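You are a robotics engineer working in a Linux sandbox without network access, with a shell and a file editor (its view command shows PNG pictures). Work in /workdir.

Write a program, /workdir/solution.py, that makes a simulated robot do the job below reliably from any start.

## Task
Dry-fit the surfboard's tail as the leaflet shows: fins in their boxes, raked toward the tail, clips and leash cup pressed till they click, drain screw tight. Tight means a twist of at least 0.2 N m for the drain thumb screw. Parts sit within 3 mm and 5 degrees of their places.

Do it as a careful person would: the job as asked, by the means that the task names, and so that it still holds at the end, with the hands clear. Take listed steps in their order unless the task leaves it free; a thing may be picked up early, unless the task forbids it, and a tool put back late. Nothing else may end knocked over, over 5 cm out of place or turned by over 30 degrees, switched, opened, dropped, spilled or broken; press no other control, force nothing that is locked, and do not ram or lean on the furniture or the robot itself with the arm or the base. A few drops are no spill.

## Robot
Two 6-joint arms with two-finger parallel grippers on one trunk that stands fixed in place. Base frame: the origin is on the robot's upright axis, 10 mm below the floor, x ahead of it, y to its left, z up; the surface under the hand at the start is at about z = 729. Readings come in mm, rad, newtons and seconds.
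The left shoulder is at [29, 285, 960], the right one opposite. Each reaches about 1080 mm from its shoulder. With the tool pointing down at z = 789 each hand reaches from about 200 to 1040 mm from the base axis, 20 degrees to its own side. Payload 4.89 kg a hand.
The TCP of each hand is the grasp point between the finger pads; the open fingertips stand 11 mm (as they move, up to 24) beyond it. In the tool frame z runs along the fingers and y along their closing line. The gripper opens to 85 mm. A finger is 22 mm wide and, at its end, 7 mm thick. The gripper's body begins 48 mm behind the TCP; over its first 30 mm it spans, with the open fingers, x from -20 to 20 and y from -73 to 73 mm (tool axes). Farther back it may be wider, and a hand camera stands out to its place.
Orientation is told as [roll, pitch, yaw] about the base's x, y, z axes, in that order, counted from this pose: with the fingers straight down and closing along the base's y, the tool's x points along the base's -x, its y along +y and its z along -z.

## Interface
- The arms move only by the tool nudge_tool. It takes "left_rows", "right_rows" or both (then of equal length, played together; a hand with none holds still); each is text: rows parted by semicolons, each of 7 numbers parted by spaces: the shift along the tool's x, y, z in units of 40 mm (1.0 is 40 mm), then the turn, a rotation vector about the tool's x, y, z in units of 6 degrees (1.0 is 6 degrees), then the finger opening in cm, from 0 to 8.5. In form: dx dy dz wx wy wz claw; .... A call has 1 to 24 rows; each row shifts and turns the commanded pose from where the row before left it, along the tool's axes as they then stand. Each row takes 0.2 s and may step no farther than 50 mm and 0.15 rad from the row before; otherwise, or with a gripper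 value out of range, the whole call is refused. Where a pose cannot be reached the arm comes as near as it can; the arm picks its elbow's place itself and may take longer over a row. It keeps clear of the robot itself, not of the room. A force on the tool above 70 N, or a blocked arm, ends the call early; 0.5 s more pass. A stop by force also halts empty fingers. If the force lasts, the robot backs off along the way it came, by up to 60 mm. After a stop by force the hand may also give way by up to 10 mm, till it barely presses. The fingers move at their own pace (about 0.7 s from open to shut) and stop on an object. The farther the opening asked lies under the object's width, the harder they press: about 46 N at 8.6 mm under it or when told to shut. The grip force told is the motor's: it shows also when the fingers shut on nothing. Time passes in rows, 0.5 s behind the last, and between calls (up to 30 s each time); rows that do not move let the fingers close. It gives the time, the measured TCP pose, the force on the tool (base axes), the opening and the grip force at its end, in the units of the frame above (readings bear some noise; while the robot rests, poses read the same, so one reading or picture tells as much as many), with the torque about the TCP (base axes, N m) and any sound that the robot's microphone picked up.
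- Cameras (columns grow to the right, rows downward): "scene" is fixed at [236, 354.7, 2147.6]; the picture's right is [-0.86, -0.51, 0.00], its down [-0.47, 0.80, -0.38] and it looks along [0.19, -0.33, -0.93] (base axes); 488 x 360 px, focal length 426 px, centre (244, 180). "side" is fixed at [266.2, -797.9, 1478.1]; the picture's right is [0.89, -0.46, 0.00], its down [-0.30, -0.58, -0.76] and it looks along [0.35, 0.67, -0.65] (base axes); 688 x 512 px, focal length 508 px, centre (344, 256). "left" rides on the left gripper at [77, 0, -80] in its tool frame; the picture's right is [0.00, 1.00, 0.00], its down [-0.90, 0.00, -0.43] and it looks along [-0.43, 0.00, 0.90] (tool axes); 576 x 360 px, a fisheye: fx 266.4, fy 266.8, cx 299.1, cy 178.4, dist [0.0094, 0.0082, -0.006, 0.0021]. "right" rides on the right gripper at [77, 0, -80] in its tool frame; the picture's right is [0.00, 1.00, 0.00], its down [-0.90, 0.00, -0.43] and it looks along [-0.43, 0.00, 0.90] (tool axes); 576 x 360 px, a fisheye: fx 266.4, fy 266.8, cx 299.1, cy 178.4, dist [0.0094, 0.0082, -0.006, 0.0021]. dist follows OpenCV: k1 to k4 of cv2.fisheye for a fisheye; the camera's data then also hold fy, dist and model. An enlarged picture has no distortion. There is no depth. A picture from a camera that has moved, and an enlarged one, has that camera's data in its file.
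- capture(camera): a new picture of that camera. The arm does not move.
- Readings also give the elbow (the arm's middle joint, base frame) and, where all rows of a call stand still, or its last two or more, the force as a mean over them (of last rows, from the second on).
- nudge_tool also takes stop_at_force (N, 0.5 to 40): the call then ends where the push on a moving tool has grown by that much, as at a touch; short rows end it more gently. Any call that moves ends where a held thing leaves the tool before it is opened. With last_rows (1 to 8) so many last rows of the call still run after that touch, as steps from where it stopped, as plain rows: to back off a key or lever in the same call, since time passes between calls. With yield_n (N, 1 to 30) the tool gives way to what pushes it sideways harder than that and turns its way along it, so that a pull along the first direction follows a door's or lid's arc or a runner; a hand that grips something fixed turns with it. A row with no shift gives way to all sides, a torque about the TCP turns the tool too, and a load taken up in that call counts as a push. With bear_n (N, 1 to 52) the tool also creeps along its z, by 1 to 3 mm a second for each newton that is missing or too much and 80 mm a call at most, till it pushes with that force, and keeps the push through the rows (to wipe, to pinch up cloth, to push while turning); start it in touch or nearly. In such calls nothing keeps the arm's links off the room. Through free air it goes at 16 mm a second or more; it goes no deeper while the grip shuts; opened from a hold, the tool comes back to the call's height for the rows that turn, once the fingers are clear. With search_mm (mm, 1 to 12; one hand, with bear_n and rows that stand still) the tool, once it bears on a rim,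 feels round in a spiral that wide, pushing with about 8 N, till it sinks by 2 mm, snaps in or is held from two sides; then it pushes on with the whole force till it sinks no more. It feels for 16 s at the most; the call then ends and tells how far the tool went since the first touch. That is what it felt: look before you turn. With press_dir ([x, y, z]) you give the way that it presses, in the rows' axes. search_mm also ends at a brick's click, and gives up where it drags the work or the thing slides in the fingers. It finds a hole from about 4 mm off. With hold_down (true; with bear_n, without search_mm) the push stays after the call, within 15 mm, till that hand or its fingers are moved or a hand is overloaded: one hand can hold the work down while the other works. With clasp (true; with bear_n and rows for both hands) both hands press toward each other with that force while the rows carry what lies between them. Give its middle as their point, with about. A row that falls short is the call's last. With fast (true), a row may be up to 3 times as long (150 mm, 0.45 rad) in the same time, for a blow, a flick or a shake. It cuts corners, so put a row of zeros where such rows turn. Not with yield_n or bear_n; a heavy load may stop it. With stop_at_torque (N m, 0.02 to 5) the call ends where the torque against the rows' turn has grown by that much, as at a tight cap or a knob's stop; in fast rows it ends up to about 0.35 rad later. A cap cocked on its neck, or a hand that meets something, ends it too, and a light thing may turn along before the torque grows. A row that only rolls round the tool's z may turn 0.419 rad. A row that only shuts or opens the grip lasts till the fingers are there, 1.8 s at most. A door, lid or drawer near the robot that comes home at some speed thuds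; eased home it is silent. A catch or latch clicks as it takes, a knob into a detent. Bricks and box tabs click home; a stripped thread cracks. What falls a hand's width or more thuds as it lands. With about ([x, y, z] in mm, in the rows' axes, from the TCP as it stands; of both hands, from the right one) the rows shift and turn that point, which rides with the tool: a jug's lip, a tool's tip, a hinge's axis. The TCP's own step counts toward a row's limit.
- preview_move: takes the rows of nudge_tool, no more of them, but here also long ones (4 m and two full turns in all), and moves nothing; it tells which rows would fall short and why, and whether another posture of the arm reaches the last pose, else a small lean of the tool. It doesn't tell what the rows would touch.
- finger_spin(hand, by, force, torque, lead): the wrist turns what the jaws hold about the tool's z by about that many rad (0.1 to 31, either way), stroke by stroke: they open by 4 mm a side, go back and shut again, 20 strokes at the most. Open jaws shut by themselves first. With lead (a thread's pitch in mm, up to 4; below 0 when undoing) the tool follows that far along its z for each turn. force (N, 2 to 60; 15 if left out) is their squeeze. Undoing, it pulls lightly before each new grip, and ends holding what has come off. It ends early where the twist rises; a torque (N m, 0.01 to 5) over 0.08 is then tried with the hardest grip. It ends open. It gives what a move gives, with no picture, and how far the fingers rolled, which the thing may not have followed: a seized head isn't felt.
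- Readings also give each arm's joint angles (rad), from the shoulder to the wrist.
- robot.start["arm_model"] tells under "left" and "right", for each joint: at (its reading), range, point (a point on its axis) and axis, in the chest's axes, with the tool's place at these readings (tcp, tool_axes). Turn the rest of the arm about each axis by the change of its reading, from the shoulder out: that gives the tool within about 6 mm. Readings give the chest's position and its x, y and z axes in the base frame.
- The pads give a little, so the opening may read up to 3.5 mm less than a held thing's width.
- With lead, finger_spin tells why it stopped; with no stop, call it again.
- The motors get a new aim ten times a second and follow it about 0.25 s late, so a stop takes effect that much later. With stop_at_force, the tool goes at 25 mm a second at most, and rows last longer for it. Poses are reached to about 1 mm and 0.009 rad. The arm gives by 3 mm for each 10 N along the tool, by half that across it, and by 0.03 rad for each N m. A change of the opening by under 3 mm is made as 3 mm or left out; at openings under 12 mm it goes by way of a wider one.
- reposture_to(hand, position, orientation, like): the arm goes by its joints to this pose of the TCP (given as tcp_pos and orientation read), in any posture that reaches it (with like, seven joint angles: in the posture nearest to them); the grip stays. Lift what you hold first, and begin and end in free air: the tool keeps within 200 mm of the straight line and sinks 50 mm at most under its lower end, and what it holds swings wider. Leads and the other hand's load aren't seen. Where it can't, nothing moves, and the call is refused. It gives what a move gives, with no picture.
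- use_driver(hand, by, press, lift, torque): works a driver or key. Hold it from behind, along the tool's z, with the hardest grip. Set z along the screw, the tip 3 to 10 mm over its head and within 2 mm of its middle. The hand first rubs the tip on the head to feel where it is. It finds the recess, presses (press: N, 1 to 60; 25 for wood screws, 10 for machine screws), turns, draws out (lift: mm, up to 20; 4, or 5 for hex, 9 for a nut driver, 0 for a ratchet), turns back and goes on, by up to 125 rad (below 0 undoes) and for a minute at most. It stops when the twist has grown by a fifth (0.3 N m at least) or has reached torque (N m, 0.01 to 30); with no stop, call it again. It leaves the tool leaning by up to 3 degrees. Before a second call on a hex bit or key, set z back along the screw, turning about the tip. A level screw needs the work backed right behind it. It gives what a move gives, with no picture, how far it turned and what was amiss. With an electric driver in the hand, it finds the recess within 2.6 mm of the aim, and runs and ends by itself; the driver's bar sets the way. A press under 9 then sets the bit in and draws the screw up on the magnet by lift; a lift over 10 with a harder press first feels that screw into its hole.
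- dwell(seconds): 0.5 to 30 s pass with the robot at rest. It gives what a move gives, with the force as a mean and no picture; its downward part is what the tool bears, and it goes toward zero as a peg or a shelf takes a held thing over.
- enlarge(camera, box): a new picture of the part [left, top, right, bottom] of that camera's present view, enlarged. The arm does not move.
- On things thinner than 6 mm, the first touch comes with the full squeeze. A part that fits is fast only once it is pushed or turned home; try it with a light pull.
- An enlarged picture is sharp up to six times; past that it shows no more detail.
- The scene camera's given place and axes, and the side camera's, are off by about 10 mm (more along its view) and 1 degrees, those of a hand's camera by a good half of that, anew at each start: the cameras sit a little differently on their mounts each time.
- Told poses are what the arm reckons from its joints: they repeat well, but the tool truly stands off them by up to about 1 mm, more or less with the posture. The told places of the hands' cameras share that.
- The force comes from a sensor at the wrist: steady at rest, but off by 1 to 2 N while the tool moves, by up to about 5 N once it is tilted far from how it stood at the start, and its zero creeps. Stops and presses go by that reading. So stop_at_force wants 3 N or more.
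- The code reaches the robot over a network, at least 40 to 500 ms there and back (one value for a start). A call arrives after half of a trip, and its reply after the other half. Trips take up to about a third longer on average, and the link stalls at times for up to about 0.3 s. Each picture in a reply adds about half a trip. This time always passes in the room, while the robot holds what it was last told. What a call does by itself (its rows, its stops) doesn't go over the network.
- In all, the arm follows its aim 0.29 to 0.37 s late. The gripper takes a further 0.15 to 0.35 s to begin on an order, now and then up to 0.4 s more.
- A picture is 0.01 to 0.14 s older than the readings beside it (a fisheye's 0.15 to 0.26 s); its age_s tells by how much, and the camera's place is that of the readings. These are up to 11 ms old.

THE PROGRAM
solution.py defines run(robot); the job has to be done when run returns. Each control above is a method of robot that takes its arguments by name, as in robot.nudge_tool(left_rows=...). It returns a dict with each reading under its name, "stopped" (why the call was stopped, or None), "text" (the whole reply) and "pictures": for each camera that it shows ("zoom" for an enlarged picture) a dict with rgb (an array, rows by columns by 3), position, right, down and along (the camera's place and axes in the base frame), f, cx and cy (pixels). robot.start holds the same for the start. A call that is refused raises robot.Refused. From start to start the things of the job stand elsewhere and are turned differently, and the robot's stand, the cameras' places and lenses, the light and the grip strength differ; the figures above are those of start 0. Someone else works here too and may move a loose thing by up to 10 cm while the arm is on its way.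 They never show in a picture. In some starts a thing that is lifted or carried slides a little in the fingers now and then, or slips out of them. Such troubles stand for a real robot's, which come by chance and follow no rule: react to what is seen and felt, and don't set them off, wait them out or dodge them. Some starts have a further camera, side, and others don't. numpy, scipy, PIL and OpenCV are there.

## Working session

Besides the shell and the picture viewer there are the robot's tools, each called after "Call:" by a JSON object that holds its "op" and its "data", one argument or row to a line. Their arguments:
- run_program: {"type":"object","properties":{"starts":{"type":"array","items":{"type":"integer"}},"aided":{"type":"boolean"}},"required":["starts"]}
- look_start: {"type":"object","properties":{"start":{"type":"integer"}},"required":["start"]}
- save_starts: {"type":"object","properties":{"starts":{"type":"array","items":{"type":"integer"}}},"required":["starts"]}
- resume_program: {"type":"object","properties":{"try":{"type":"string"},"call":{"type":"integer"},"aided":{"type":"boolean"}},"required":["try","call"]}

Start 0 reads:
t: 0.0
left_tcp_pos: [614.4, 156.9, 1036.7]
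left_orientation: [0.0, 0.0, 0.002]
left_contact_force: [0.0, 0.0, 0.0]
left_wrist_torque: [0.0, 0.0, 0.0]
left_width: 85.1
left_grasp_force: 0.0
left_joint angles: [0.223, 0.281, 0.0, 1.52, 1.801, 1.571, 0.225]
left_elbow: [173.0, 387.0, 1368.1]
right_tcp_pos: [554.3, -348.0, 1017.1]
right_orientation: [0.002, 0.0, 0.0]
right_contact_force: [0.0, 0.0, 0.0]
right_wrist_torque: [0.0, 0.0, 0.0]
right_width: 85.1
right_grasp_force: 0.1
right_joint angles: [-0.129, 0.023, 0.0, 1.874, 1.897, 1.569, -0.127]
right_elbow: [71.0, -414.1, 1385.0]
chest position: [0.1, 0.2, 960.2]
chest axes: [[1.0, 0.0005, 0.0], [-0.0005, 1.0, 0.0], [0.0, 0.0, 1.0]]
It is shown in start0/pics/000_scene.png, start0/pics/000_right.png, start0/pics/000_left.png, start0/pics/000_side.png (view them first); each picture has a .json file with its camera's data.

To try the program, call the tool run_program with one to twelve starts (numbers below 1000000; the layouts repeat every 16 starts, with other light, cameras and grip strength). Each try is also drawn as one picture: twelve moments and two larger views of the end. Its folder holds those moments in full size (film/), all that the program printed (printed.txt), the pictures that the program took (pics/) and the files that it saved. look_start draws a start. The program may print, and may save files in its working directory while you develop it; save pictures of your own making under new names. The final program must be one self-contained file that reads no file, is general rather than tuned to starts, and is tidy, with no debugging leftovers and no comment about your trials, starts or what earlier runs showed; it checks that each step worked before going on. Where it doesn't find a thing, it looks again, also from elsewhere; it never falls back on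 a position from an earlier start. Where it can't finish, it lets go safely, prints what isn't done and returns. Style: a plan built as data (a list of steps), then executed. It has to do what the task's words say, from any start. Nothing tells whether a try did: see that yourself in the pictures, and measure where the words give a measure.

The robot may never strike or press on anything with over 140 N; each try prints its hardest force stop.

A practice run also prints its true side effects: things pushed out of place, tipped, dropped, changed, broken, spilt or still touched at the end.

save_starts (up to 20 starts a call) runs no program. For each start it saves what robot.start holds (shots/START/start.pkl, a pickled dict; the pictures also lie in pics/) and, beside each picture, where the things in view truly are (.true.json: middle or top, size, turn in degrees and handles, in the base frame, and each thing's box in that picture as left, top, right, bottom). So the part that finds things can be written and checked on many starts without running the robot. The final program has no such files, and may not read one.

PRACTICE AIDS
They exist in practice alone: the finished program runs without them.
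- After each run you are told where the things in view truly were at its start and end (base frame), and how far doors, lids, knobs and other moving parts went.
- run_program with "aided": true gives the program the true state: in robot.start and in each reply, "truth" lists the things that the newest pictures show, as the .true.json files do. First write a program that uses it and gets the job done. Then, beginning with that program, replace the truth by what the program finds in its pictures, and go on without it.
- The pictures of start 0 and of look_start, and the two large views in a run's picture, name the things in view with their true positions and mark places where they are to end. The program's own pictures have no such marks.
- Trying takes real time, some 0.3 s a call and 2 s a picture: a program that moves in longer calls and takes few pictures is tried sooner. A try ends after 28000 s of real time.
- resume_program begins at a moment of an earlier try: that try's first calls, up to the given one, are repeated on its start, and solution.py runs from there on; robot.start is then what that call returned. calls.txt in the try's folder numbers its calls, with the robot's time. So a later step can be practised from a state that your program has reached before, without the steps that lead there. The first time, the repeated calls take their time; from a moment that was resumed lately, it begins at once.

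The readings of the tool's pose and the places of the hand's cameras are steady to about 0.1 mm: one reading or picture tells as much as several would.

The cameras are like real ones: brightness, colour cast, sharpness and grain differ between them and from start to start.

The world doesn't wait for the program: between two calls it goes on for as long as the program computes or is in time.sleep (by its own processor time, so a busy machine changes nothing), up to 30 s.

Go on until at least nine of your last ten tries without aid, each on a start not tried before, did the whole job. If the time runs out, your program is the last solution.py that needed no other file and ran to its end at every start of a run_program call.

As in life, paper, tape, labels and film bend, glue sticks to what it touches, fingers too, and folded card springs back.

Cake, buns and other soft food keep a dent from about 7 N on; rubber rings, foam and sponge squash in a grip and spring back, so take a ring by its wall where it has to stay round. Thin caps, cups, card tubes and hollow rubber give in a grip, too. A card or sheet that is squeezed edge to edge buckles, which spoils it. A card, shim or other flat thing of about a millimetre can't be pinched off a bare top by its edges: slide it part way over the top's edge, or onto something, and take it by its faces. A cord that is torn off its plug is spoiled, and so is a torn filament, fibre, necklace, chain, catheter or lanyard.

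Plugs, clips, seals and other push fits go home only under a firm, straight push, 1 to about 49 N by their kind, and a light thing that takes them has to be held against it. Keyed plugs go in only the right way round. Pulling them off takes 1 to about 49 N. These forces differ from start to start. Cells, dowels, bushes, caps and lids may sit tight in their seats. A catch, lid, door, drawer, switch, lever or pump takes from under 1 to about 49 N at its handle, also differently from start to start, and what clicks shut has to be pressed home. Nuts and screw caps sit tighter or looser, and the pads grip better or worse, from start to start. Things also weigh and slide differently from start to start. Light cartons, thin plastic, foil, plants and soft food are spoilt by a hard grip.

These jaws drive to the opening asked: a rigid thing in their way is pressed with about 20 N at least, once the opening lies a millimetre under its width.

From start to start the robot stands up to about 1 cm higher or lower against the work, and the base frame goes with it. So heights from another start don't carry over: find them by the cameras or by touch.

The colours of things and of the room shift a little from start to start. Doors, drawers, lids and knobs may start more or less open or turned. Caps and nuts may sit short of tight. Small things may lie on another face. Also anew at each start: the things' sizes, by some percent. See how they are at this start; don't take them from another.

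```bash
cd /workdir; ls -laR . | head -50; cat start0/pics/*.json; nproc; free -g
```

```text
.:
total 16
drwxr-xr-x  4 agent agent 4096 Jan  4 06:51 .
drwxr-xr-x 22 root  root  4096 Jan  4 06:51 ..
drwxr-xr-x  2 agent agent 4096 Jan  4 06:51 pics
drwxr-xr-x  3 agent agent 4096 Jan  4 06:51 start0

./pics:
total 8
drwxr-xr-x 2 agent agent 4096 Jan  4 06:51 .
drwxr-xr-x 4 agent agent 4096 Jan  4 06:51 ..

./start0:
total 12
drwxr-xr-x 3 agent agent 4096 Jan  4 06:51 .
drwxr-xr-x 4 agent agent 4096 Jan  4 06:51 ..
drwxr-xr-x 2 agent agent 4096 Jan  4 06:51 pics

./start0/pics:
total 1496
drwxr-xr-x 2 agent agent   4096 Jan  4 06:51 .
drwxr-xr-x 3 agent agent   4096 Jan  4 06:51 ..
-rw-r--r-- 1 agent agent    268 Jan  1  1970 000_left.json
-rw-r--r-- 1 agent agent 295761 Jan  1  1970 000_left.png
-rw-r--r-- 1 agent agent    267 Jan  1  1970 000_right.json
-rw-r--r-- 1 agent agent 295844 Jan  1  1970 000_right.png
-rw-r--r-- 1 agent agent    196 Jan  1  1970 000_scene.json
-rw-r--r-- 1 agent agent 284879 Jan  1  1970 000_scene.png
-rw-r--r-- 1 agent agent    195 Jan  1  1970 000_side.json
-rw-r--r-- 1 agent agent 619298 Jan  1  1970 000_side.png
{"position": [538.3, 157.5, 1115.7], "right": [-0.0013, 1.0, 0.0011], "down": [0.9021, 0.0007, 0.4317], "along": [0.4317, 0.0016, -0.9021], "f": 266.4, "cx": 299.1, "cy": 178.4, "fy": 266.8, "dist": [0.0094, 0.0082, -0.006, 0.0021], "model": "fisheye", "age_s": 0.232}{"position": [478.3, -348.3, 1098.1], "right": [0.001, 1.0, 0.002], "down": [0.9018, -0.0018, 0.4323], "along": [0.4323, 0.0013, -0.9018], "f": 266.4, "cx": 299.1, "cy": 178.4, "fy": 266.8, "dist": [0.0094, 0.0082, -0.006, 0.0021], "model": "fisheye", "age_s": 0.225}{"position": [236.0, 354.7, 2147.6], "right": [-0.8606, -0.5093, 0.0], "down": [-0.4712, 0.7961, -0.3799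], "along": [0.1935, -0.3269, -0.925], "f": 426.5, "cx": 244.0, "cy": 180.0, "age_s": 0.059}{"position": [266.2, -797.9, 1478.1], "right": [0.8875, -0.4609, 0.0], "down": [-0.3012, -0.58, -0.7569], "along": [0.3488, 0.6717, -0.6535], "f": 507.5, "cx": 344.0, "cy": 256.0, "age_s": 0.049}2
               total        used        free      shared  buff/cache   available
Mem:               3           0           3           0           0           3
Swap:              0           0           0
```

View /workdir/start0/pics/000_scene.png

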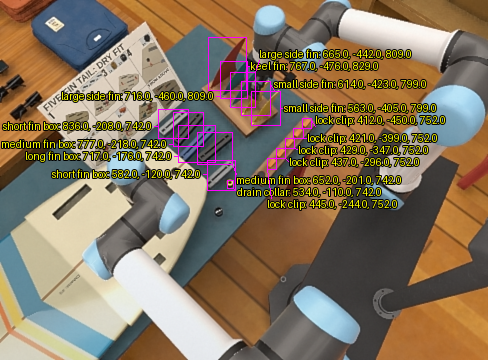

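View /workdir/start0/pics/000_side.png

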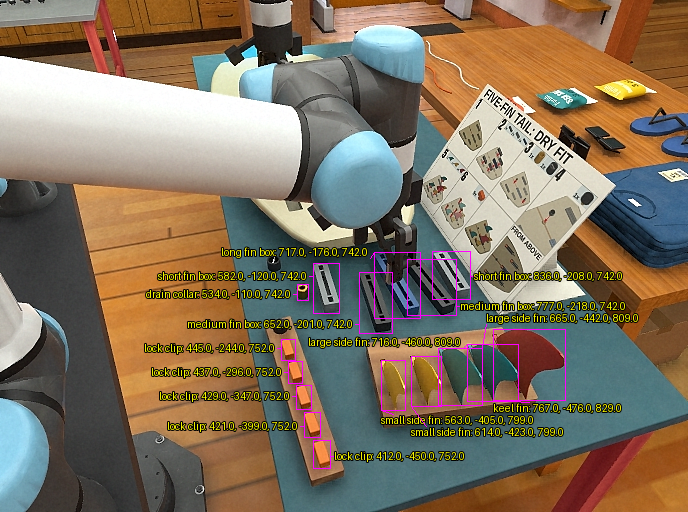

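View /workdir/start0/pics/000_left.png

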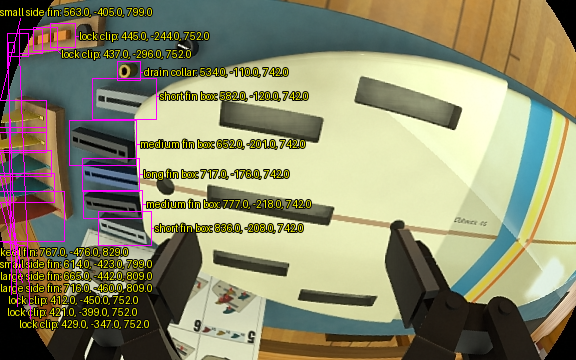

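View /workdir/start0/pics/000_right.png

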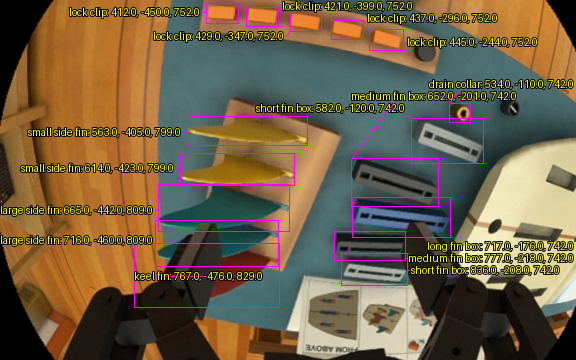

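Call:
{"op": "save_starts", "data": {
  "starts": [0,1,2,3,4,5,6,7,8,9,10,11,12,13,14,15]
}}

```text
shots/0: start.pkl, pics/000_scene.true.json, pics/000_right.true.json, pics/000_left.true.json, pics/000_side.true.json
shots/1: start.pkl, pics/000_scene.true.json, pics/000_right.true.json, pics/000_left.true.json, pics/000_side.true.json
shots/2: start.pkl, pics/000_scene.true.json, pics/000_right.true.json, pics/000_left.true.json, pics/000_side.true.json
shots/3: start.pkl, pics/000_scene.true.json, pics/000_right.true.json, pics/000_left.true.json, pics/000_side.true.json
shots/4: start.pkl, pics/000_scene.true.json, pics/000_right.true.json, pics/000_left.true.json, pics/000_side.true.json
shots/5: start.pkl, pics/000_scene.true.json, pics/000_right.true.json, pics/000_left.true.json, pics/000_side.true.json
shots/6: start.pkl, pics/000_scene.true.json, pics/000_right.true.json, pics/000_left.true.json, pics/000_side.true.json
shots/7: start.pkl, pics/000_scene.true.json, pics/000_right.true.json, pics/000_left.true.json, pics/000_side.true.json
shots/8: start.pkl, pics/000_scene.true.json, pics/000_right.true.json, pics/000_left.true.json, pics/000_side.true.json
shots/9: start.pkl, pics/000_scene.true.json, pics/000_right.true.json, pics/000_left.true.json, pics/000_side.true.json
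shots/10: start.pkl, pics/000_scene.true.json, pics/000_right.true.json, pics/000_left.true.json, pics/000_side.true.json
shots/11: start.pkl, pics/000_scene.true.json, pics/000_right.true.json, pics/000_left.true.json, pics/000_side.true.json
shots/12: start.pkl, pics/000_scene.true.json, pics/000_right.true.json, pics/000_left.true.json, pics/000_side.true.json
shots/13: start.pkl, pics/000_scene.true.json, pics/000_right.true.json, pics/000_left.true.json, pics/000_side.true.json
shots/14: start.pkl, pics/000_scene.true.json, pics/000_right.true.json, pics/000_left.true.json, pics/000_side.true.json
shots/15: start.pkl, pics/000_scene.true.json, pics/000_right.true.json, pics/000_left.true.json, pics/000_side.true.json
```

```bash
cd /workdir; ls -R shots | head -40; python3 -c "import sys,numpy,scipy,cv2,PIL; print(sys.version,numpy.__version__,scipy.__version__,cv2.__version__,PIL.__version__)"; pip list 2>/dev/null
```

```text
shots:
0
1
10
11
12
13
14
15
2
3
4
5
6
7
8
9

shots/0:
pics
start.pkl

shots/0/pics:
000_left.json
000_left.png
000_left.true.json
000_right.json
000_right.png
000_right.true.json
000_scene.json
000_scene.png
000_scene.true.json
000_side.json
000_side.png
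000_side.true.json

shots/1:
pics
start.pkl

3.13.15 (main, Aug  5 2026, 12:25:43) [GCC 15.3.0] 2.3.5 1.16.1 4.12.0 12.3.0
```

```bash
cd /workdir; for c in scene right left side; do echo == $c; cat shots/0/pics/000_$c.true.json; echo; done; python3 -c "
import pickle
d=pickle.load(open('shots/0/start.pkl','rb'))
for k,v in d.items():
    if k=='pictures':
        for c,p in v.items(): print(c,{a:(b if a!='rgb' else b.shape) for a,b in p.items()})
    else: print(k,':',v)
"
```

```text
== scene
{"time_s": 0.0, "things": [{"name": "long fin box", "centre": [717.0, -176.0, 742.0], "size": [173.0, 31.0, 25.0], "yaw": -99.0, "tilt": 0, "foot_top_z": [729.0, 754.0], "box": [178, 125, 215, 162]}, {"name": "keel fin", "centre": [767.0, -476.0, 829.0], "size": [182.0, 7.0, 171.0], "yaw": 71.0, "tilt": 0, "foot_top_z": [743.0, 914.0], "box": [208, 37, 246, 90]}, {"name": "short fin box", "centre": [582.0, -120.0, 742.0], "size": [121.0, 31.0, 25.0], "yaw": -104.0, "tilt": 0, "foot_top_z": [729.0, 754.0], "box": [207, 160, 235, 190]}, {"name": "small side fin", "centre": [563.0, -405.0, 799.0], "size": [131.0, 7.0, 111.0], "yaw": 71.0, "tilt": 0, "foot_top_z": [743.0, 854.0], "box": [251, 91, 280, 125]}, {"name": "short fin box", "centre": [836.0, -208.0, 742.0], "size": [121.0, 31.0, 25.0], "yaw": -103.0, "tilt": 0, "foot_top_z": [729.0, 754.0], "box": [158, 109, 188, 138]}, {"name": "small side fin", "centre": [614.0, -423.0, 799.0], "size": [131.0, 7.0, 111.0], "yaw": 71.0, "tilt": 0, "foot_top_z": [743.0, 854.0], "box": [241, 81, 270, 115]}, {"name": "medium fin box", "centre": [777.0, -218.0, 742.0], "size": [142.0, 31.0, 25.0], "yaw": -95.0, "tilt": 0, "foot_top_z": [729.0, 754.0], "box": [173, 112, 203, 146]}, {"name": "large side fin", "centre": [665.0, -442.0, 809.0], "size":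 [154.0, 7.0, 132.0], "yaw": 71.0, "tilt": 0, "foot_top_z": [743.0, 875.0], "box": [230, 72, 255, 107]}, {"name": "medium fin box", "centre": [652.0, -201.0, 742.0], "size": [142.0, 31.0, 25.0], "yaw": -106.0, "tilt": 0, "foot_top_z": [729.0, 754.0], "box": [197, 132, 232, 164]}, {"name": "large side fin", "centre": [716.0, -460.0, 809.0], "size": [154.0, 7.0, 132.0], "yaw": 71.0, "tilt": 0, "foot_top_z": [743.0, 875.0], "box": [220, 61, 247, 98]}, {"name": "drain collar", "centre": [534.0, -110.0, 742.0], "size": [23.0, 23.0, 25.0], "yaw": -125.0, "tilt": 0, "foot_top_z": [730.0, 754.0], "box": [227, 180, 233, 188]}, {"name": "lock clip", "centre": [412.0, -450.0, 752.0], "size": [35.0, 17.0, 26.0], "yaw": -99.0, "tilt": 0, "foot_top_z": [739.0, 765.0], "box": [302, 118, 311, 128]}, {"name": "lock clip", "centre": [421.0, -399.0, 752.0], "size": [35.0, 17.0, 26.0], "yaw": -99.0, "tilt": 0, "foot_top_z": [739.0, 765.0], "box": [293, 128, 303, 138]}, {"name": "lock clip", "centre": [429.0, -347.0, 752.0], "size": [35.0, 17.0, 26.0], "yaw": -99.0, "tilt": 0, "foot_top_z": [739.0, 765.0], "box": [285, 138, 294, 148]}, {"name": "lock clip", "centre": [437.0, -296.0, 752.0], "size": [35.0, 17.0, 26.0], "yaw": -99.0, "tilt": 0, "foot_top_z": [739.0, 765.0], "box": [276, 148, 285, 158]}, {"name": "lock clip", "centre": [445.0, -244.0, 752.0], "size": [35.0, 17.0, 26.0], "yaw": -99.0, "tilt": 0, "foot_top_z": [739.0, 765.0], "box": [267, 158, 276, 169]}]}
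== right
{"time_s": 0.0, "things": [{"name": "long fin box", "centre": [717.0, -176.0, 742.0], "size": [173.0, 31.0, 25.0], "yaw": -99.0, "tilt": 0, "foot_top_z": [729.0, 754.0], "box": [352, 197, 450, 237]}, {"name": "keel fin", "centre": [767.0, -476.0, 829.0], "size": [182.0, 7.0, 171.0], "yaw": 71.0, "tilt": 0, "foot_top_z": [743.0, 914.0], "box": [134, 243, 279, 307]}, {"name": "short fin box", "centre": [582.0, -120.0, 742.0], "size": [121.0, 31.0, 25.0], "yaw": -104.0, "tilt": 0, "foot_top_z": [729.0, 754.0], "box": [411, 118, 483, 163]}, {"name": "small side fin", "centre": [563.0, -405.0, 799.0], "size": [131.0, 7.0, 111.0], "yaw": 71.0, "tilt": 0, "foot_top_z": [743.0, 854.0], "box": [187, 116, 307, 145]}, {"name": "short fin box", "centre": [836.0, -208.0, 742.0], "size": [121.0, 31.0, 25.0], "yaw": -103.0, "tilt": 0, "foot_top_z": [729.0, 754.0], "box": [341, 253, 407, 285]}, {"name": "small side fin", "centre": [614.0, -423.0, 799.0], "size": [131.0, 7.0, 111.0], "yaw": 71.0, "tilt": 0, "foot_top_z": [743.0, 854.0], "box": [180, 153, 294, 185]}, {"name": "medium fin box", "centre": [777.0, -218.0, 742.0], "size": [142.0, 31.0, 25.0], "yaw": -95.0, "tilt": 0, "foot_top_z": [729.0, 754.0], "box": [334, 231, 405, 260]}, {"name": "large side fin", "centre": [665.0, -442.0, 809.0], "size": [154.0, 7.0, 132.0], "yaw": 71.0, "tilt": 0, "foot_top_z": [743.0, 875.0], "box": [158, 184, 289, 231]}, {"name": "medium fin box", "centre": [652.0, -201.0, 742.0], "size": [142.0, 31.0, 25.0], "yaw": -106.0, "tilt": 0, "foot_top_z": [729.0, 754.0], "box": [351, 158, 438, 206]}, {"name": "large side fin", "centre": [716.0, -460.0, 809.0], "size": [154.0, 7.0, 132.0], "yaw": 71.0, "tilt": 0, "foot_top_z": [743.0, 875.0], "box": [155, 220, 278, 266]}, {"name": "drain collar", "centre":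 [534.0, -110.0, 742.0], "size": [23.0, 23.0, 25.0], "yaw": -125.0, "tilt": 0, "foot_top_z": [730.0, 754.0], "box": [449, 103, 470, 122]}, {"name": "lock clip", "centre": [412.0, -450.0, 752.0], "size": [35.0, 17.0, 26.0], "yaw": -99.0, "tilt": 0, "foot_top_z": [739.0, 765.0], "box": [206, 3, 238, 23]}, {"name": "lock clip", "centre": [421.0, -399.0, 752.0], "size": [35.0, 17.0, 26.0], "yaw": -99.0, "tilt": 0, "foot_top_z": [739.0, 765.0], "box": [246, 7, 278, 26]}, {"name": "lock clip", "centre": [429.0, -347.0, 752.0], "size": [35.0, 17.0, 26.0], "yaw": -99.0, "tilt": 0, "foot_top_z": [739.0, 765.0], "box": [290, 13, 321, 31]}, {"name": "lock clip", "centre": [437.0, -296.0, 752.0], "size": [35.0, 17.0, 26.0], "yaw": -99.0, "tilt": 0, "foot_top_z": [739.0, 765.0], "box": [331, 20, 363, 39]}, {"name": "lock clip", "centre": [445.0, -244.0, 752.0], "size": [35.0, 17.0, 26.0], "yaw": -99.0, "tilt": 0, "foot_top_z": [739.0, 765.0], "box": [369, 29, 403, 50]}]}
== left
{"time_s": 0.0, "things": [{"name": "long fin box", "centre": [717.0, -176.0, 742.0], "size": [173.0, 31.0, 25.0], "yaw": -99.0, "tilt": 0, "foot_top_z": [729.0, 754.0], "box": [82, 158, 139, 191]}, {"name": "keel fin", "centre": [767.0, -476.0, 829.0], "size": [182.0, 7.0, 171.0], "yaw": 71.0, "tilt": 0, "foot_top_z": [743.0, 914.0], "box": [-9, 191, 64, 241]}, {"name": "short fin box", "centre": [582.0, -120.0, 742.0], "size": [121.0, 31.0, 25.0], "yaw": -104.0, "tilt": 0, "foot_top_z": [729.0, 754.0], "box": [92, 78, 156, 119]}, {"name": "small side fin", "centre": [563.0, -405.0, 799.0], "size": [131.0, 7.0, 111.0], "yaw": 71.0, "tilt": 0, "foot_top_z": [743.0, 854.0], "box": [-6, 100, 46, 132]}, {"name": "short fin box", "centre": [836.0, -208.0, 742.0], "size": [121.0, 31.0, 25.0], "yaw": -103.0, "tilt":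 0, "foot_top_z": [729.0, 754.0], "box": [98, 211, 151, 245]}, {"name": "small side fin", "centre": [614.0, -423.0, 799.0], "size": [131.0, 7.0, 111.0], "yaw": 71.0, "tilt": 0, "foot_top_z": [743.0, 854.0], "box": [-8, 127, 46, 152]}, {"name": "medium fin box", "centre": [777.0, -218.0, 742.0], "size": [142.0, 31.0, 25.0], "yaw": -95.0, "tilt": 0, "foot_top_z": [729.0, 754.0], "box": [83, 190, 142, 218]}, {"name": "large side fin", "centre": [665.0, -442.0, 809.0], "size": [154.0, 7.0, 132.0], "yaw": 71.0, "tilt": 0, "foot_top_z": [743.0, 875.0], "box": [-9, 150, 51, 176]}, {"name": "medium fin box", "centre": [652.0, -201.0, 742.0], "size": [142.0, 31.0, 25.0], "yaw": -106.0, "tilt": 0, "foot_top_z": [729.0, 754.0], "box": [69, 120, 136, 165]}, {"name": "large side fin", "centre": [716.0, -460.0, 809.0], "size": [154.0, 7.0, 132.0], "yaw": 71.0, "tilt": 0, "foot_top_z": [743.0, 875.0], "box": [-9, 173, 54, 202]}, {"name": "drain collar", "centre": [534.0, -110.0, 742.0], "size": [23.0, 23.0, 25.0], "yaw": -125.0, "tilt": 0, "foot_top_z": [730.0, 754.0], "box": [117, 61, 140, 80]}, {"name": "lock clip", "centre": [412.0, -450.0, 752.0], "size": [35.0, 17.0, 26.0], "yaw": -99.0, "tilt": 0, "foot_top_z": [739.0, 765.0], "box": [8, 42, 14, 52]}, {"name": "lock clip", "centre": [421.0, -399.0, 752.0], "size": [35.0, 17.0, 26.0], "yaw": -99.0, "tilt": 0, "foot_top_z": [739.0, 765.0], "box": [7, 33, 28, 56]}, {"name": "lock clip", "centre": [429.0, -347.0, 752.0], "size": [35.0, 17.0, 26.0], "yaw": -99.0, "tilt": 0, "foot_top_z": [739.0, 765.0], "box": [19, 29, 42, 53]}, {"name": "lock clip", "centre": [437.0, -296.0, 752.0], "size": [35.0, 17.0, 26.0], "yaw": -99.0, "tilt": 0, "foot_top_z": [739.0, 765.0], "box": [33, 27, 57, 50]}, {"name": "lock clip", "centre": [445.0, -244.0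, 752.0], "size": [35.0, 17.0, 26.0], "yaw": -99.0, "tilt": 0, "foot_top_z": [739.0, 765.0], "box": [50, 23, 75, 47]}]}
== side
{"time_s": 0.0, "things": [{"name": "long fin box", "centre": [717.0, -176.0, 742.0], "size": [173.0, 31.0, 25.0], "yaw": -99.0, "tilt": 0, "foot_top_z": [729.0, 754.0], "box": [374, 252, 420, 318]}, {"name": "keel fin", "centre": [767.0, -476.0, 829.0], "size": [182.0, 7.0, 171.0], "yaw": 71.0, "tilt": 0, "foot_top_z": [743.0, 914.0], "box": [493, 329, 565, 400]}, {"name": "short fin box", "centre": [582.0, -120.0, 742.0], "size": [121.0, 31.0, 25.0], "yaw": -104.0, "tilt": 0, "foot_top_z": [729.0, 754.0], "box": [313, 263, 339, 313]}, {"name": "small side fin", "centre": [563.0, -405.0, 799.0], "size": [131.0, 7.0, 111.0], "yaw": 71.0, "tilt": 0, "foot_top_z": [743.0, 854.0], "box": [381, 360, 405, 410]}, {"name": "short fin box", "centre": [836.0, -208.0, 742.0], "size": [121.0, 31.0, 25.0], "yaw": -103.0, "tilt": 0, "foot_top_z": [729.0, 754.0], "box": [432, 251, 470, 299]}, {"name": "small side fin", "centre": [614.0, -423.0, 799.0], "size": [131.0, 7.0, 111.0], "yaw": 71.0, "tilt": 0, "foot_top_z": [743.0, 854.0], "box": [411, 356, 441, 406]}, {"name": "medium fin box", "centre": [777.0, -218.0, 742.0], "size": [142.0, 31.0, 25.0], "yaw": -95.0, "tilt": 0, "foot_top_z": [729.0, 754.0], "box": [407, 259, 456, 315]}, {"name": "large side fin", "centre": [665.0, -442.0, 809.0], "size": [154.0, 7.0, 132.0], "yaw": 71.0, "tilt": 0, "foot_top_z": [743.0, 875.0], "box": [438, 348, 482, 405]}, {"name": "medium fin box", "centre": [652.0, -201.0, 742.0], "size": [142.0, 31.0, 25.0], "yaw": -106.0, "tilt": 0, "foot_top_z": [729.0, 754.0], "box": [359, 272, 392, 333]}, {"name": "large side fin", "centre": [716.0, -460.0, 809.0], "size": [154.0, 7.0,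 132.0], "yaw": 71.0, "tilt": 0, "foot_top_z": [743.0, 875.0], "box": [467, 344, 518, 401]}, {"name": "drain collar", "centre": [534.0, -110.0, 742.0], "size": [23.0, 23.0, 25.0], "yaw": -125.0, "tilt": 0, "foot_top_z": [730.0, 754.0], "box": [297, 284, 308, 300]}, {"name": "lock clip", "centre": [412.0, -450.0, 752.0], "size": [35.0, 17.0, 26.0], "yaw": -99.0, "tilt": 0, "foot_top_z": [739.0, 765.0], "box": [313, 440, 330, 468]}, {"name": "lock clip", "centre": [421.0, -399.0, 752.0], "size": [35.0, 17.0, 26.0], "yaw": -99.0, "tilt": 0, "foot_top_z": [739.0, 765.0], "box": [304, 412, 320, 437]}, {"name": "lock clip", "centre": [429.0, -347.0, 752.0], "size": [35.0, 17.0, 26.0], "yaw": -99.0, "tilt": 0, "foot_top_z": [739.0, 765.0], "box": [296, 385, 311, 409]}, {"name": "lock clip", "centre": [437.0, -296.0, 752.0], "size": [35.0, 17.0, 26.0], "yaw": -99.0, "tilt": 0, "foot_top_z": [739.0, 765.0], "box": [288, 361, 302, 383]}, {"name": "lock clip", "centre": [445.0, -244.0, 752.0], "size": [35.0, 17.0, 26.0], "yaw": -99.0, "tilt": 0, "foot_top_z": [739.0, 765.0], "box": [281, 339, 295, 360]}]}
stopped : None
text : t: 0.0
left_tcp_pos: [614.4, 156.9, 1036.7]
left_orientation: [0.0, 0.0, 0.002]
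left_contact_force: [0.0, 0.0, 0.0]
left_wrist_torque: [0.0, 0.0, 0.0]
left_width: 85.1
left_grasp_force: 0.0
left_joint angles: [0.223, 0.281, 0.0, 1.52, 1.801, 1.571, 0.225]
left_elbow: [173.0, 387.0, 1368.1]
right_tcp_pos: [554.3, -348.0, 1017.1]
right_orientation: [0.002, 0.0, 0.0]
right_contact_force: [0.0, 0.0, 0.0]
right_wrist_torque: [0.0, 0.0, 0.0]
right_width: 85.1
right_grasp_force: 0.1
right_joint angles: [-0.129, 0.023, 0.0, 1.874, 1.897, 1.569, -0.127]
right_elbow: [71.0, -414.1, 1385.0]
chest position: [0.1, 0.2, 960.2]
chest axes: [[1.0, 0.0005, 0.0], [-0.0005, 1.0, 0.0], [0.0, 0.0, 1.0]]
t : 0.0
left_tcp_pos : [614.4, 156.9, 1036.7]
left_orientation : [0.0, 0.0, 0.002]
left_contact_force : [0.0, 0.0, 0.0]
left_wrist_torque : [0.0, 0.0, 0.0]
left_width : 85.1
left_grasp_force : 0.0
left_joint angles : [0.223, 0.281, 0.0, 1.52, 1.801, 1.571, 0.225]
left_elbow : [173.0, 387.0, 1368.1]
right_tcp_pos : [554.3, -348.0, 1017.1]
right_orientation : [0.002, 0.0, 0.0]
right_contact_force : [0.0, 0.0, 0.0]
right_wrist_torque : [0.0, 0.0, 0.0]
right_width : 85.1
right_grasp_force : 0.1
right_joint angles : [-0.129, 0.023, 0.0, 1.874, 1.897, 1.569, -0.127]
right_elbow : [71.0, -414.1, 1385.0]
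chest position : [0.1, 0.2, 960.2]
chest axes : [[1.0, 0.0005, 0.0], [-0.0005, 1.0, 0.0], [0.0, 0.0, 1.0]]
scene {'position': array([ 236. ,  354.7, 2147.6]), 'right': array([-0.8606, -0.5093,  0.    ]), 'down': array([-0.4712,  0.7961, -0.3799]), 'along': array([ 0.1935, -0.3269, -0.925 ]), 'f': 426.5, 'cx': 244.0, 'cy': 180.0, 'age_s': 0.059, 'rgb': (360, 488, 3)}
right {'position': array([ 478.3, -348.3, 1098.1]), 'right': array([0.001, 1.   , 0.002]), 'down': array([ 0.9018, -0.0018,  0.4323]), 'along': array([ 0.4323,  0.0013, -0.9018]), 'f': 266.4, 'cx': 299.1, 'cy': 178.4, 'fy': 266.8, 'dist': array([ 0.0094,  0.0082, -0.006 ,  0.0021]), 'model': 'fisheye', 'age_s': 0.225, 'rgb': (360, 576, 3)}
left {'position': array([ 538.3,  157.5, 1115.7]), 'right': array([-0.0013,  1.    ,  0.0011]), 'down': array([9.021e-01, 7.000e-04, 4.317e-01]), 'along': array([ 0.4317,  0.0016, -0.9021]), 'f': 266.4, 'cx': 299.1, 'cy': 178.4, 'fy': 266.8, 'dist': array([ 0.0094,  0.0082, -0.006 ,  0.0021]), 'model': 'fisheye', 'age_s': 0.232, 'rgb': (360, 576, 3)}
side {'position': array([ 266.2, -797.9, 1478.1]), 'right': array([ 0.8875, -0.4609,  0.    ]), 'down': array([-0.3012, -0.58  , -0.7569]), 'along': array([ 0.3488,  0.6717, -0.6535]), 'f': 507.5, 'cx': 344.0, 'cy': 256.0, 'age_s': 0.049, 'rgb': (512, 688, 3)}
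arm_model : {'left': {'at': [0.22375, 0.28047, 0.0, 1.52088, 1.80101, 1.57149, 0.2248], 'range': [[-2.96706, 2.96706], [-1.65806, 1.95477], [0.0, 0.0], [0.03491, 2.86234], [-1.15192, 4.76475], [-2.96706, 2.96706], [-3.05433, 3.05433]], 'point': [[60.0, 420.0, 0.0], [29.4, 285.4, 0.0], [29.4, 285.4, 0.0], [173.2, 387.1, 408.4], [545.3, 302.4, 318.8], [517.1, 178.5, 318.8], [614.6, 156.4, 218.8]], 'axis': [[0.0, 0.0, -1.0], [0.2219, 0.9751, 0.0], [0.0, 0.0, 0.0], [0.2219, 0.9751, 0.0], [-0.2219, -0.9751, 0.0], [0.9751, -0.2219, -0.0004], [0.0003, -0.0008, 1.0]], 'slides': [False, False, False, False, False, False, False], 'tcp': [614.5, 156.5, 76.7], 'tool_axes': [[-1.0, -0.0011, 0.0003], [-0.0011, 1.0, 0.0008], [-0.0003, 0.0008, -1.0]]}, 'right': {'at': [-0.12863, 0.02269, 0.0, 1.87483, 1.8977, 1.56923, -0.12741], 'range': [[-2.96706, 2.96706], [-1.65806, 1.95477], [0.0, 0.0], [0.03491, 2.86234], [-1.15192, 4.76475], [-2.96706, 2.96706], [-3.05433, 3.05433]], 'point': [[60.0, -420.0, 0.0], [77.7, -283.1, 0.0], [77.7, -283.1, 0.0], [70.4, -414.3, 424.9], [438.6, -461.9, 299.1], [454.9, -336.0, 299.1], [554.1, -348.6, 199.1]], 'axis': [[0.0, 0.0, 1.0], [0.1282, 0.9917, 0.0], [0.0, 0.0, 0.0], [0.1282, 0.9917, 0.0], [-0.1282, -0.9917, 0.0], [-0.9917, 0.1282, -0.0002], [0.0004, 0.0016, -1.0]], 'slides': [False, False, False, False, False, False, False], 'tcp': [554.2, -348.4, 57.1], 'tool_axes': [[-1.0, 0.0012, -0.0004], [0.0012, 1.0, 0.0016], [0.0004, 0.0016, -1.0]]}}
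```

```bash
cd /workdir; mkdir -p v; python3 -c "
from PIL import Image
for cam,(w,h),n in (('scene',(488,360),4),):
    M=Image.new('RGB',(w*n,h*4))
    for s in range(16):
        im=Image.open(f'shots/{s}/pics/000_{cam}.png'); print(s,im.size)
        M.paste(im,((s%n)*w,(s//n)*h))
    M.save(f'v/all_{cam}.png')
"
```

```text
0 (488, 360)
1 (488, 360)
2 (488, 360)
3 (488, 360)
4 (488, 360)
5 (488, 360)
6 (488, 360)
7 (488, 360)
8 (488, 360)
9 (488, 360)
10 (488, 360)
11 (488, 360)
12 (488, 360)
13 (488, 360)
14 (488, 360)
15 (488, 360)
```

View /workdir/v/all_scene.png

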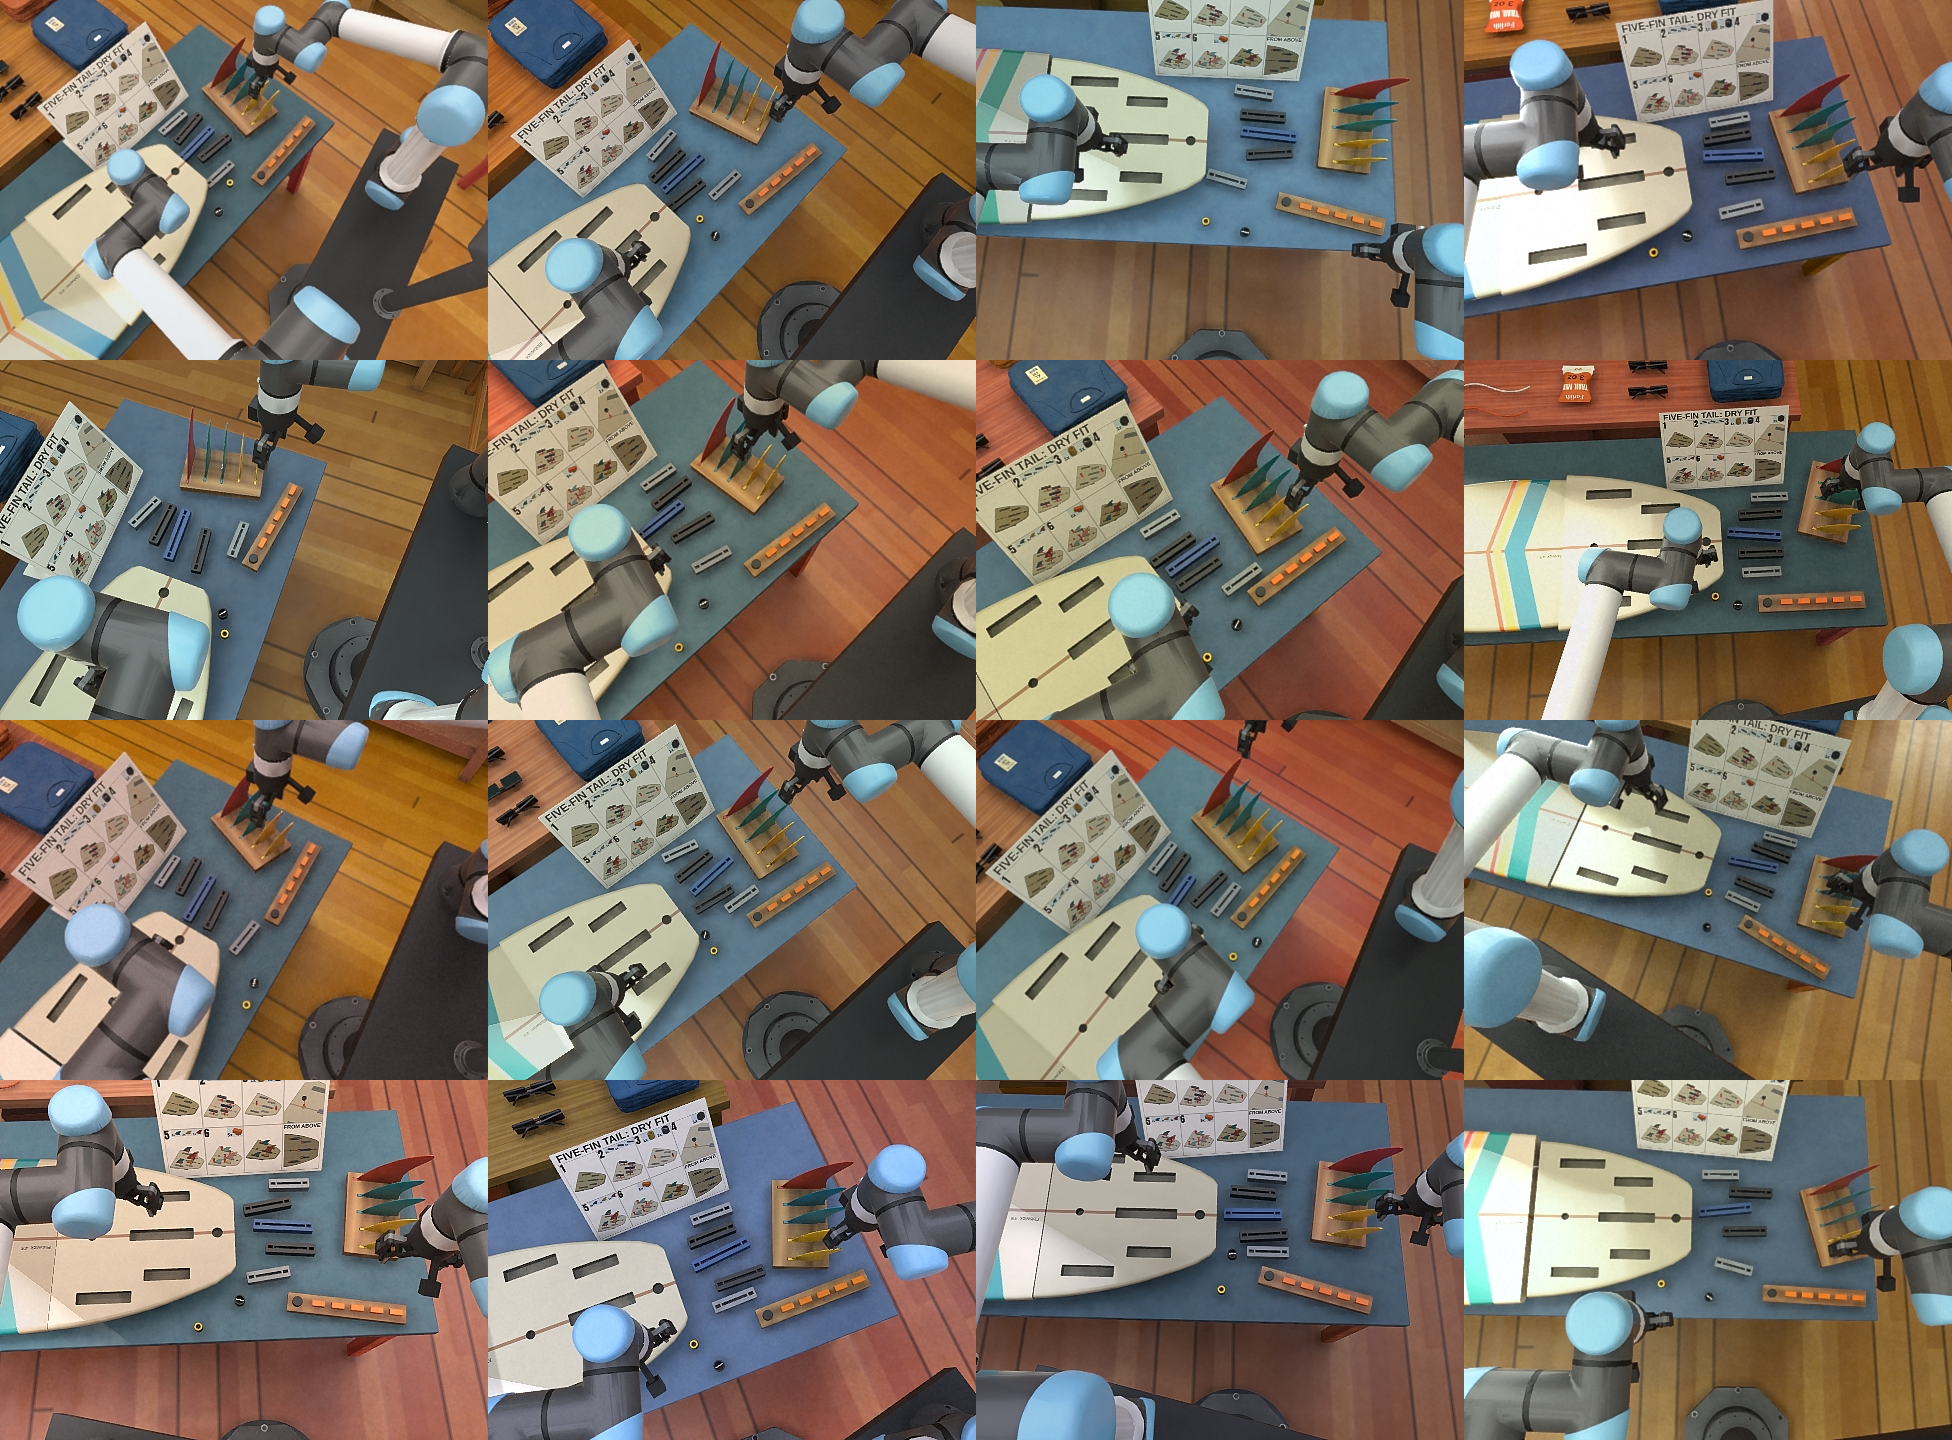

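```bash
cd /workdir; python3 -c "
import json,pickle,glob
for s in range(16):
    d=pickle.load(open(f'shots/{s}/start.pkl','rb'))
    T={}
    for f in glob.glob(f'shots/{s}/pics/*.true.json'):
        for t in json.load(open(f))['things']:
            T[(t['name'],tuple(t['centre']))]=t
    print('START',s,d['left_tcp_pos'],d['right_tcp_pos'],d['chest position'],'scene',d['pictures']['scene']['position'],d['pictures']['scene']['f'], 'f',d['pictures']['left']['f'],d['pictures']['left']['cx'],d['pictures']['right']['f'])
    if s in (1,2,3):
      for k in sorted(T): t=T[k]; print('   ',t['name'],t['centre'],t['size'],t['yaw'],t['tilt'],t['foot_top_z'],{a:b for a,b in t.items() if a not in ('name','centre','size','yaw','tilt','foot_top_z','box')})
"
```

```text
START 0 [614.4, 156.9, 1036.7] [554.3, -348.0, 1017.1] [0.1, 0.2, 960.2] scene [ 236.   354.7 2147.6] 426.5 f 266.4 299.1 266.4
START 1 [578.7, 219.2, 1023.6] [560.4, -296.5, 1068.8] [0.0, -0.0, 960.2] scene [ 383.2   99.1 1865.5] 387.4 f 266.4 299.1 266.4
    drain collar [599.0, 6.0, 722.0] [22.0, 22.0, 24.0] -61.0 0 [711.0, 734.0] {}
    keel fin [871.0, -329.0, 804.0] [171.0, 7.0, 162.0] 104.0 0 [723.0, 885.0] {}
    large side fin [772.0, -355.0, 786.0] [145.0, 7.0, 124.0] 104.0 0 [723.0, 848.0] {}
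    large side fin [821.0, -343.0, 786.0] [145.0, 7.0, 124.0] 104.0 0 [723.0, 848.0] {}
    lock clip [487.0, -374.0, 732.0] [33.0, 16.0, 25.0] -98.0 0 [720.0, 744.0] {}
    lock clip [493.0, -326.0, 732.0] [33.0, 16.0, 25.0] -98.0 0 [720.0, 744.0] {}
    lock clip [499.0, -277.0, 732.0] [33.0, 16.0, 25.0] -98.0 0 [720.0, 744.0] {}
    lock clip [506.0, -228.0, 732.0] [33.0, 16.0, 25.0] -98.0 0 [720.0, 744.0] {}
    lock clip [512.0, -180.0, 732.0] [33.0, 16.0, 25.0] -98.0 0 [720.0, 744.0] {}
    long fin box [738.0, -63.0, 722.0] [163.0, 29.0, 24.0] -93.0 0 [711.0, 734.0] {}
    medium fin box [681.0, -20.0, 722.0] [133.0, 29.0, 24.0] -98.0 0 [711.0, 734.0] {}
    medium fin box [791.0, -50.0, 722.0] [133.0, 29.0, 24.0] -91.0 0 [711.0, 734.0] {}
    short fin box [614.0, -121.0, 722.0] [114.0, 29.0, 24.0] -94.0 0 [711.0, 734.0] {}
    short fin box [849.0, -85.0, 722.0] [114.0, 29.0, 24.0] -86.0 0 [711.0, 734.0] {}
    small side fin [673.0, -378.0, 776.0] [123.0, 7.0, 105.0] 104.0 0 [723.0, 828.0] {}
    small side fin [722.0, -366.0, 776.0] [123.0, 7.0, 105.0] 104.0 0 [723.0, 828.0] {}
START 2 [691.8, 350.9, 1001.6] [539.9, -276.3, 997.0] [0.1, -0.1, 959.9] scene [ 462.5   49.6 1889.8] 421.7 f 266.4 299.1 266.4
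    drain collar [592.0, 108.0, 739.0] [21.0, 21.0, 23.0] -93.0 0 [728.0, 751.0] {}
    keel fin [1000.0, -284.0, 820.0] [168.0, 7.0, 158.0] 89.0 0 [740.0, 899.0] {}
    large side fin [899.0, -284.0, 801.0] [143.0, 7.0, 122.0] 89.0 0 [740.0, 862.0] {}
    large side fin [949.0, -285.0, 801.0] [143.0, 7.0, 122.0] 89.0 0 [740.0, 862.0] {}
    lock clip [639.0, -346.0, 749.0] [33.0, 15.0, 24.0] -97.0 0 [737.0, 761.0] {}
    lock clip [645.0, -299.0, 749.0] [33.0, 15.0, 24.0] -97.0 0 [737.0, 761.0] {}
    lock clip [651.0, -251.0, 749.0] [33.0, 15.0, 24.0] -97.0 0 [737.0, 761.0] {}
    lock clip [658.0, -203.0, 749.0] [33.0, 15.0, 24.0] -97.0 0 [737.0, 761.0] {}
    lock clip [664.0, -156.0, 749.0] [33.0, 15.0, 24.0] -97.0 0 [737.0, 761.0] {}
    long fin box [860.0, -38.0, 739.0] [160.0, 29.0, 23.0] -90.0 0 [728.0, 751.0] {}
    medium fin box [804.0, -45.0, 739.0] [131.0, 29.0, 23.0] -80.0 0 [728.0, 751.0] {}
    medium fin box [913.0, -15.0, 739.0] [131.0, 29.0, 23.0] -88.0 0 [728.0, 751.0] {}
    short fin box [716.0, 65.0, 739.0] [112.0, 29.0, 23.0] -99.0 0 [728.0, 751.0] {}
    short fin box [980.0, 18.0, 739.0] [112.0, 29.0, 23.0] -93.0 0 [728.0, 751.0] {}
    small side fin [799.0, -281.0, 792.0] [121.0, 7.0, 103.0] 89.0 0 [740.0, 843.0] {}
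    small side fin [849.0, -282.0, 792.0] [121.0, 7.0, 103.0] 89.0 0 [740.0, 843.0] {}
START 3 [591.2, 325.4, 1059.6] [515.3, -220.1, 1078.7] [-0.1, -0.1, 959.9] scene [ 224.9  132.1 1820.5] 424.0 f 266.4 299.1 266.4
    drain collar [458.0, 240.0, 724.0] [23.0, 23.0, 25.0] -69.0 0 [712.0, 736.0] {}
    keel fin [852.0, -210.0, 810.0] [180.0, 7.0, 170.0] 101.0 0 [725.0, 895.0] {}
    large side fin [747.0, -231.0, 790.0] [153.0, 7.0, 131.0] 101.0 0 [725.0, 856.0] {}
    large side fin [800.0, -221.0, 790.0] [153.0, 7.0, 131.0] 101.0 0 [725.0, 856.0] {}
    lock clip [493.0, -63.0, 734.0] [35.0, 17.0, 26.0] -82.0 0 [721.0, 747.0] {}
    lock clip [500.0, -114.0, 734.0] [35.0, 17.0, 26.0] -82.0 0 [721.0, 747.0] {}
    lock clip [508.0, -165.0, 734.0] [35.0, 17.0, 26.0] -82.0 0 [721.0, 747.0] {}
    lock clip [516.0, -216.0, 734.0] [35.0, 17.0, 26.0] -82.0 0 [721.0, 747.0] {}
    lock clip [523.0, -268.0, 734.0] [35.0, 17.0, 26.0] -82.0 0 [721.0, 747.0] {}
    long fin box [724.0, 12.0, 724.0] [172.0, 31.0, 25.0] -91.0 0 [712.0, 736.0] {}
    medium fin box [660.0, -30.0, 724.0] [141.0, 31.0, 25.0] -85.0 0 [712.0, 736.0] {}
    medium fin box [785.0, 25.0, 724.0] [141.0, 31.0, 25.0] -83.0 0 [712.0, 736.0] {}
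    short fin box [563.0, 4.0, 724.0] [120.0, 31.0, 25.0] -79.0 0 [712.0, 736.0] {}
    short fin box [837.0, 15.0, 724.0] [120.0, 31.0, 25.0] -81.0 0 [712.0, 736.0] {}
    small side fin [641.0, -250.0, 780.0] [130.0, 7.0, 110.0] 101.0 0 [725.0, 835.0] {}
    small side fin [694.0, -240.0, 780.0] [130.0, 7.0, 110.0] 101.0 0 [725.0, 835.0] {}
START 4 [576.1, 401.7, 1085.8] [551.0, -102.9, 1059.1] [0.0, 0.0, 959.9] scene [ 359.3  414.  1790.4] 418.4 f 266.4 299.1 266.4
START 5 [535.5, 165.3, 1029.6] [612.1, -225.4, 1018.9] [0.0, -0.0, 959.9] scene [ 279.9  194.2 1829. ] 429.2 f 266.4 299.1 266.4
START 6 [557.7, 56.6, 1043.4] [550.8, -358.2, 1035.3] [0.2, 0.1, 960.0] scene [ 390.9  100.9 1834.2] 434.9 f 266.4 299.1 266.4
START 7 [554.3, 85.0, 1064.3] [690.9, -372.2, 1018.3] [-0.1, -0.0, 959.9] scene [ 194.1  101.1 2252.6] 494.5 f 266.4 299.1 266.4
START 8 [594.3, 234.2, 1073.3] [590.0, -232.2, 1053.3] [-0.1, 0.1, 960.1] scene [ 359.   290.6 1818.4] 393.6 f 266.4 299.1 266.4
START 9 [571.7, 227.4, 1056.4] [667.6, -389.4, 1072.0] [-0.0, -0.1, 960.0] scene [ 437.7   24.3 1879.9] 374.0 f 266.4 299.1 266.4
START 10 [549.1, 111.9, 1053.2] [664.3, -458.9, 1062.5] [0.0, -0.0, 960.0] scene [ 410.5  191.2 1852.7] 383.3 f 266.4 299.1 266.4
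START 11 [609.0, 417.0, 1032.7] [628.2, -148.3, 1042.5] [0.0, -0.1, 960.1] scene [ 263.3   16.3 1828.9] 360.0 f 266.4 299.1 266.4
START 12 [566.6, 420.7, 1078.7] [548.4, -116.5, 1088.6] [0.0, -0.1, 960.1] scene [ 220.8  137.8 1849.9] 442.3 f 266.4 299.1 266.4
START 13 [559.9, 30.1, 1029.6] [539.2, -450.2, 1022.1] [-0.2, 0.1, 959.9] scene [ 414.8  -73.1 1896.3] 448.1 f 266.4 299.1 266.4
START 14 [594.5, 406.1, 1079.3] [647.2, -185.7, 995.1] [0.0, 0.0, 960.0] scene [ 207.2  118.7 1844.3] 430.3 f 266.4 299.1 266.4
START 15 [517.6, 215.7, 1080.3] [615.7, -253.4, 1035.7] [-0.0, 0.0, 960.0] scene [ 494.6   81.4 1854.9] 393.4 f 266.4 299.1 266.4
```

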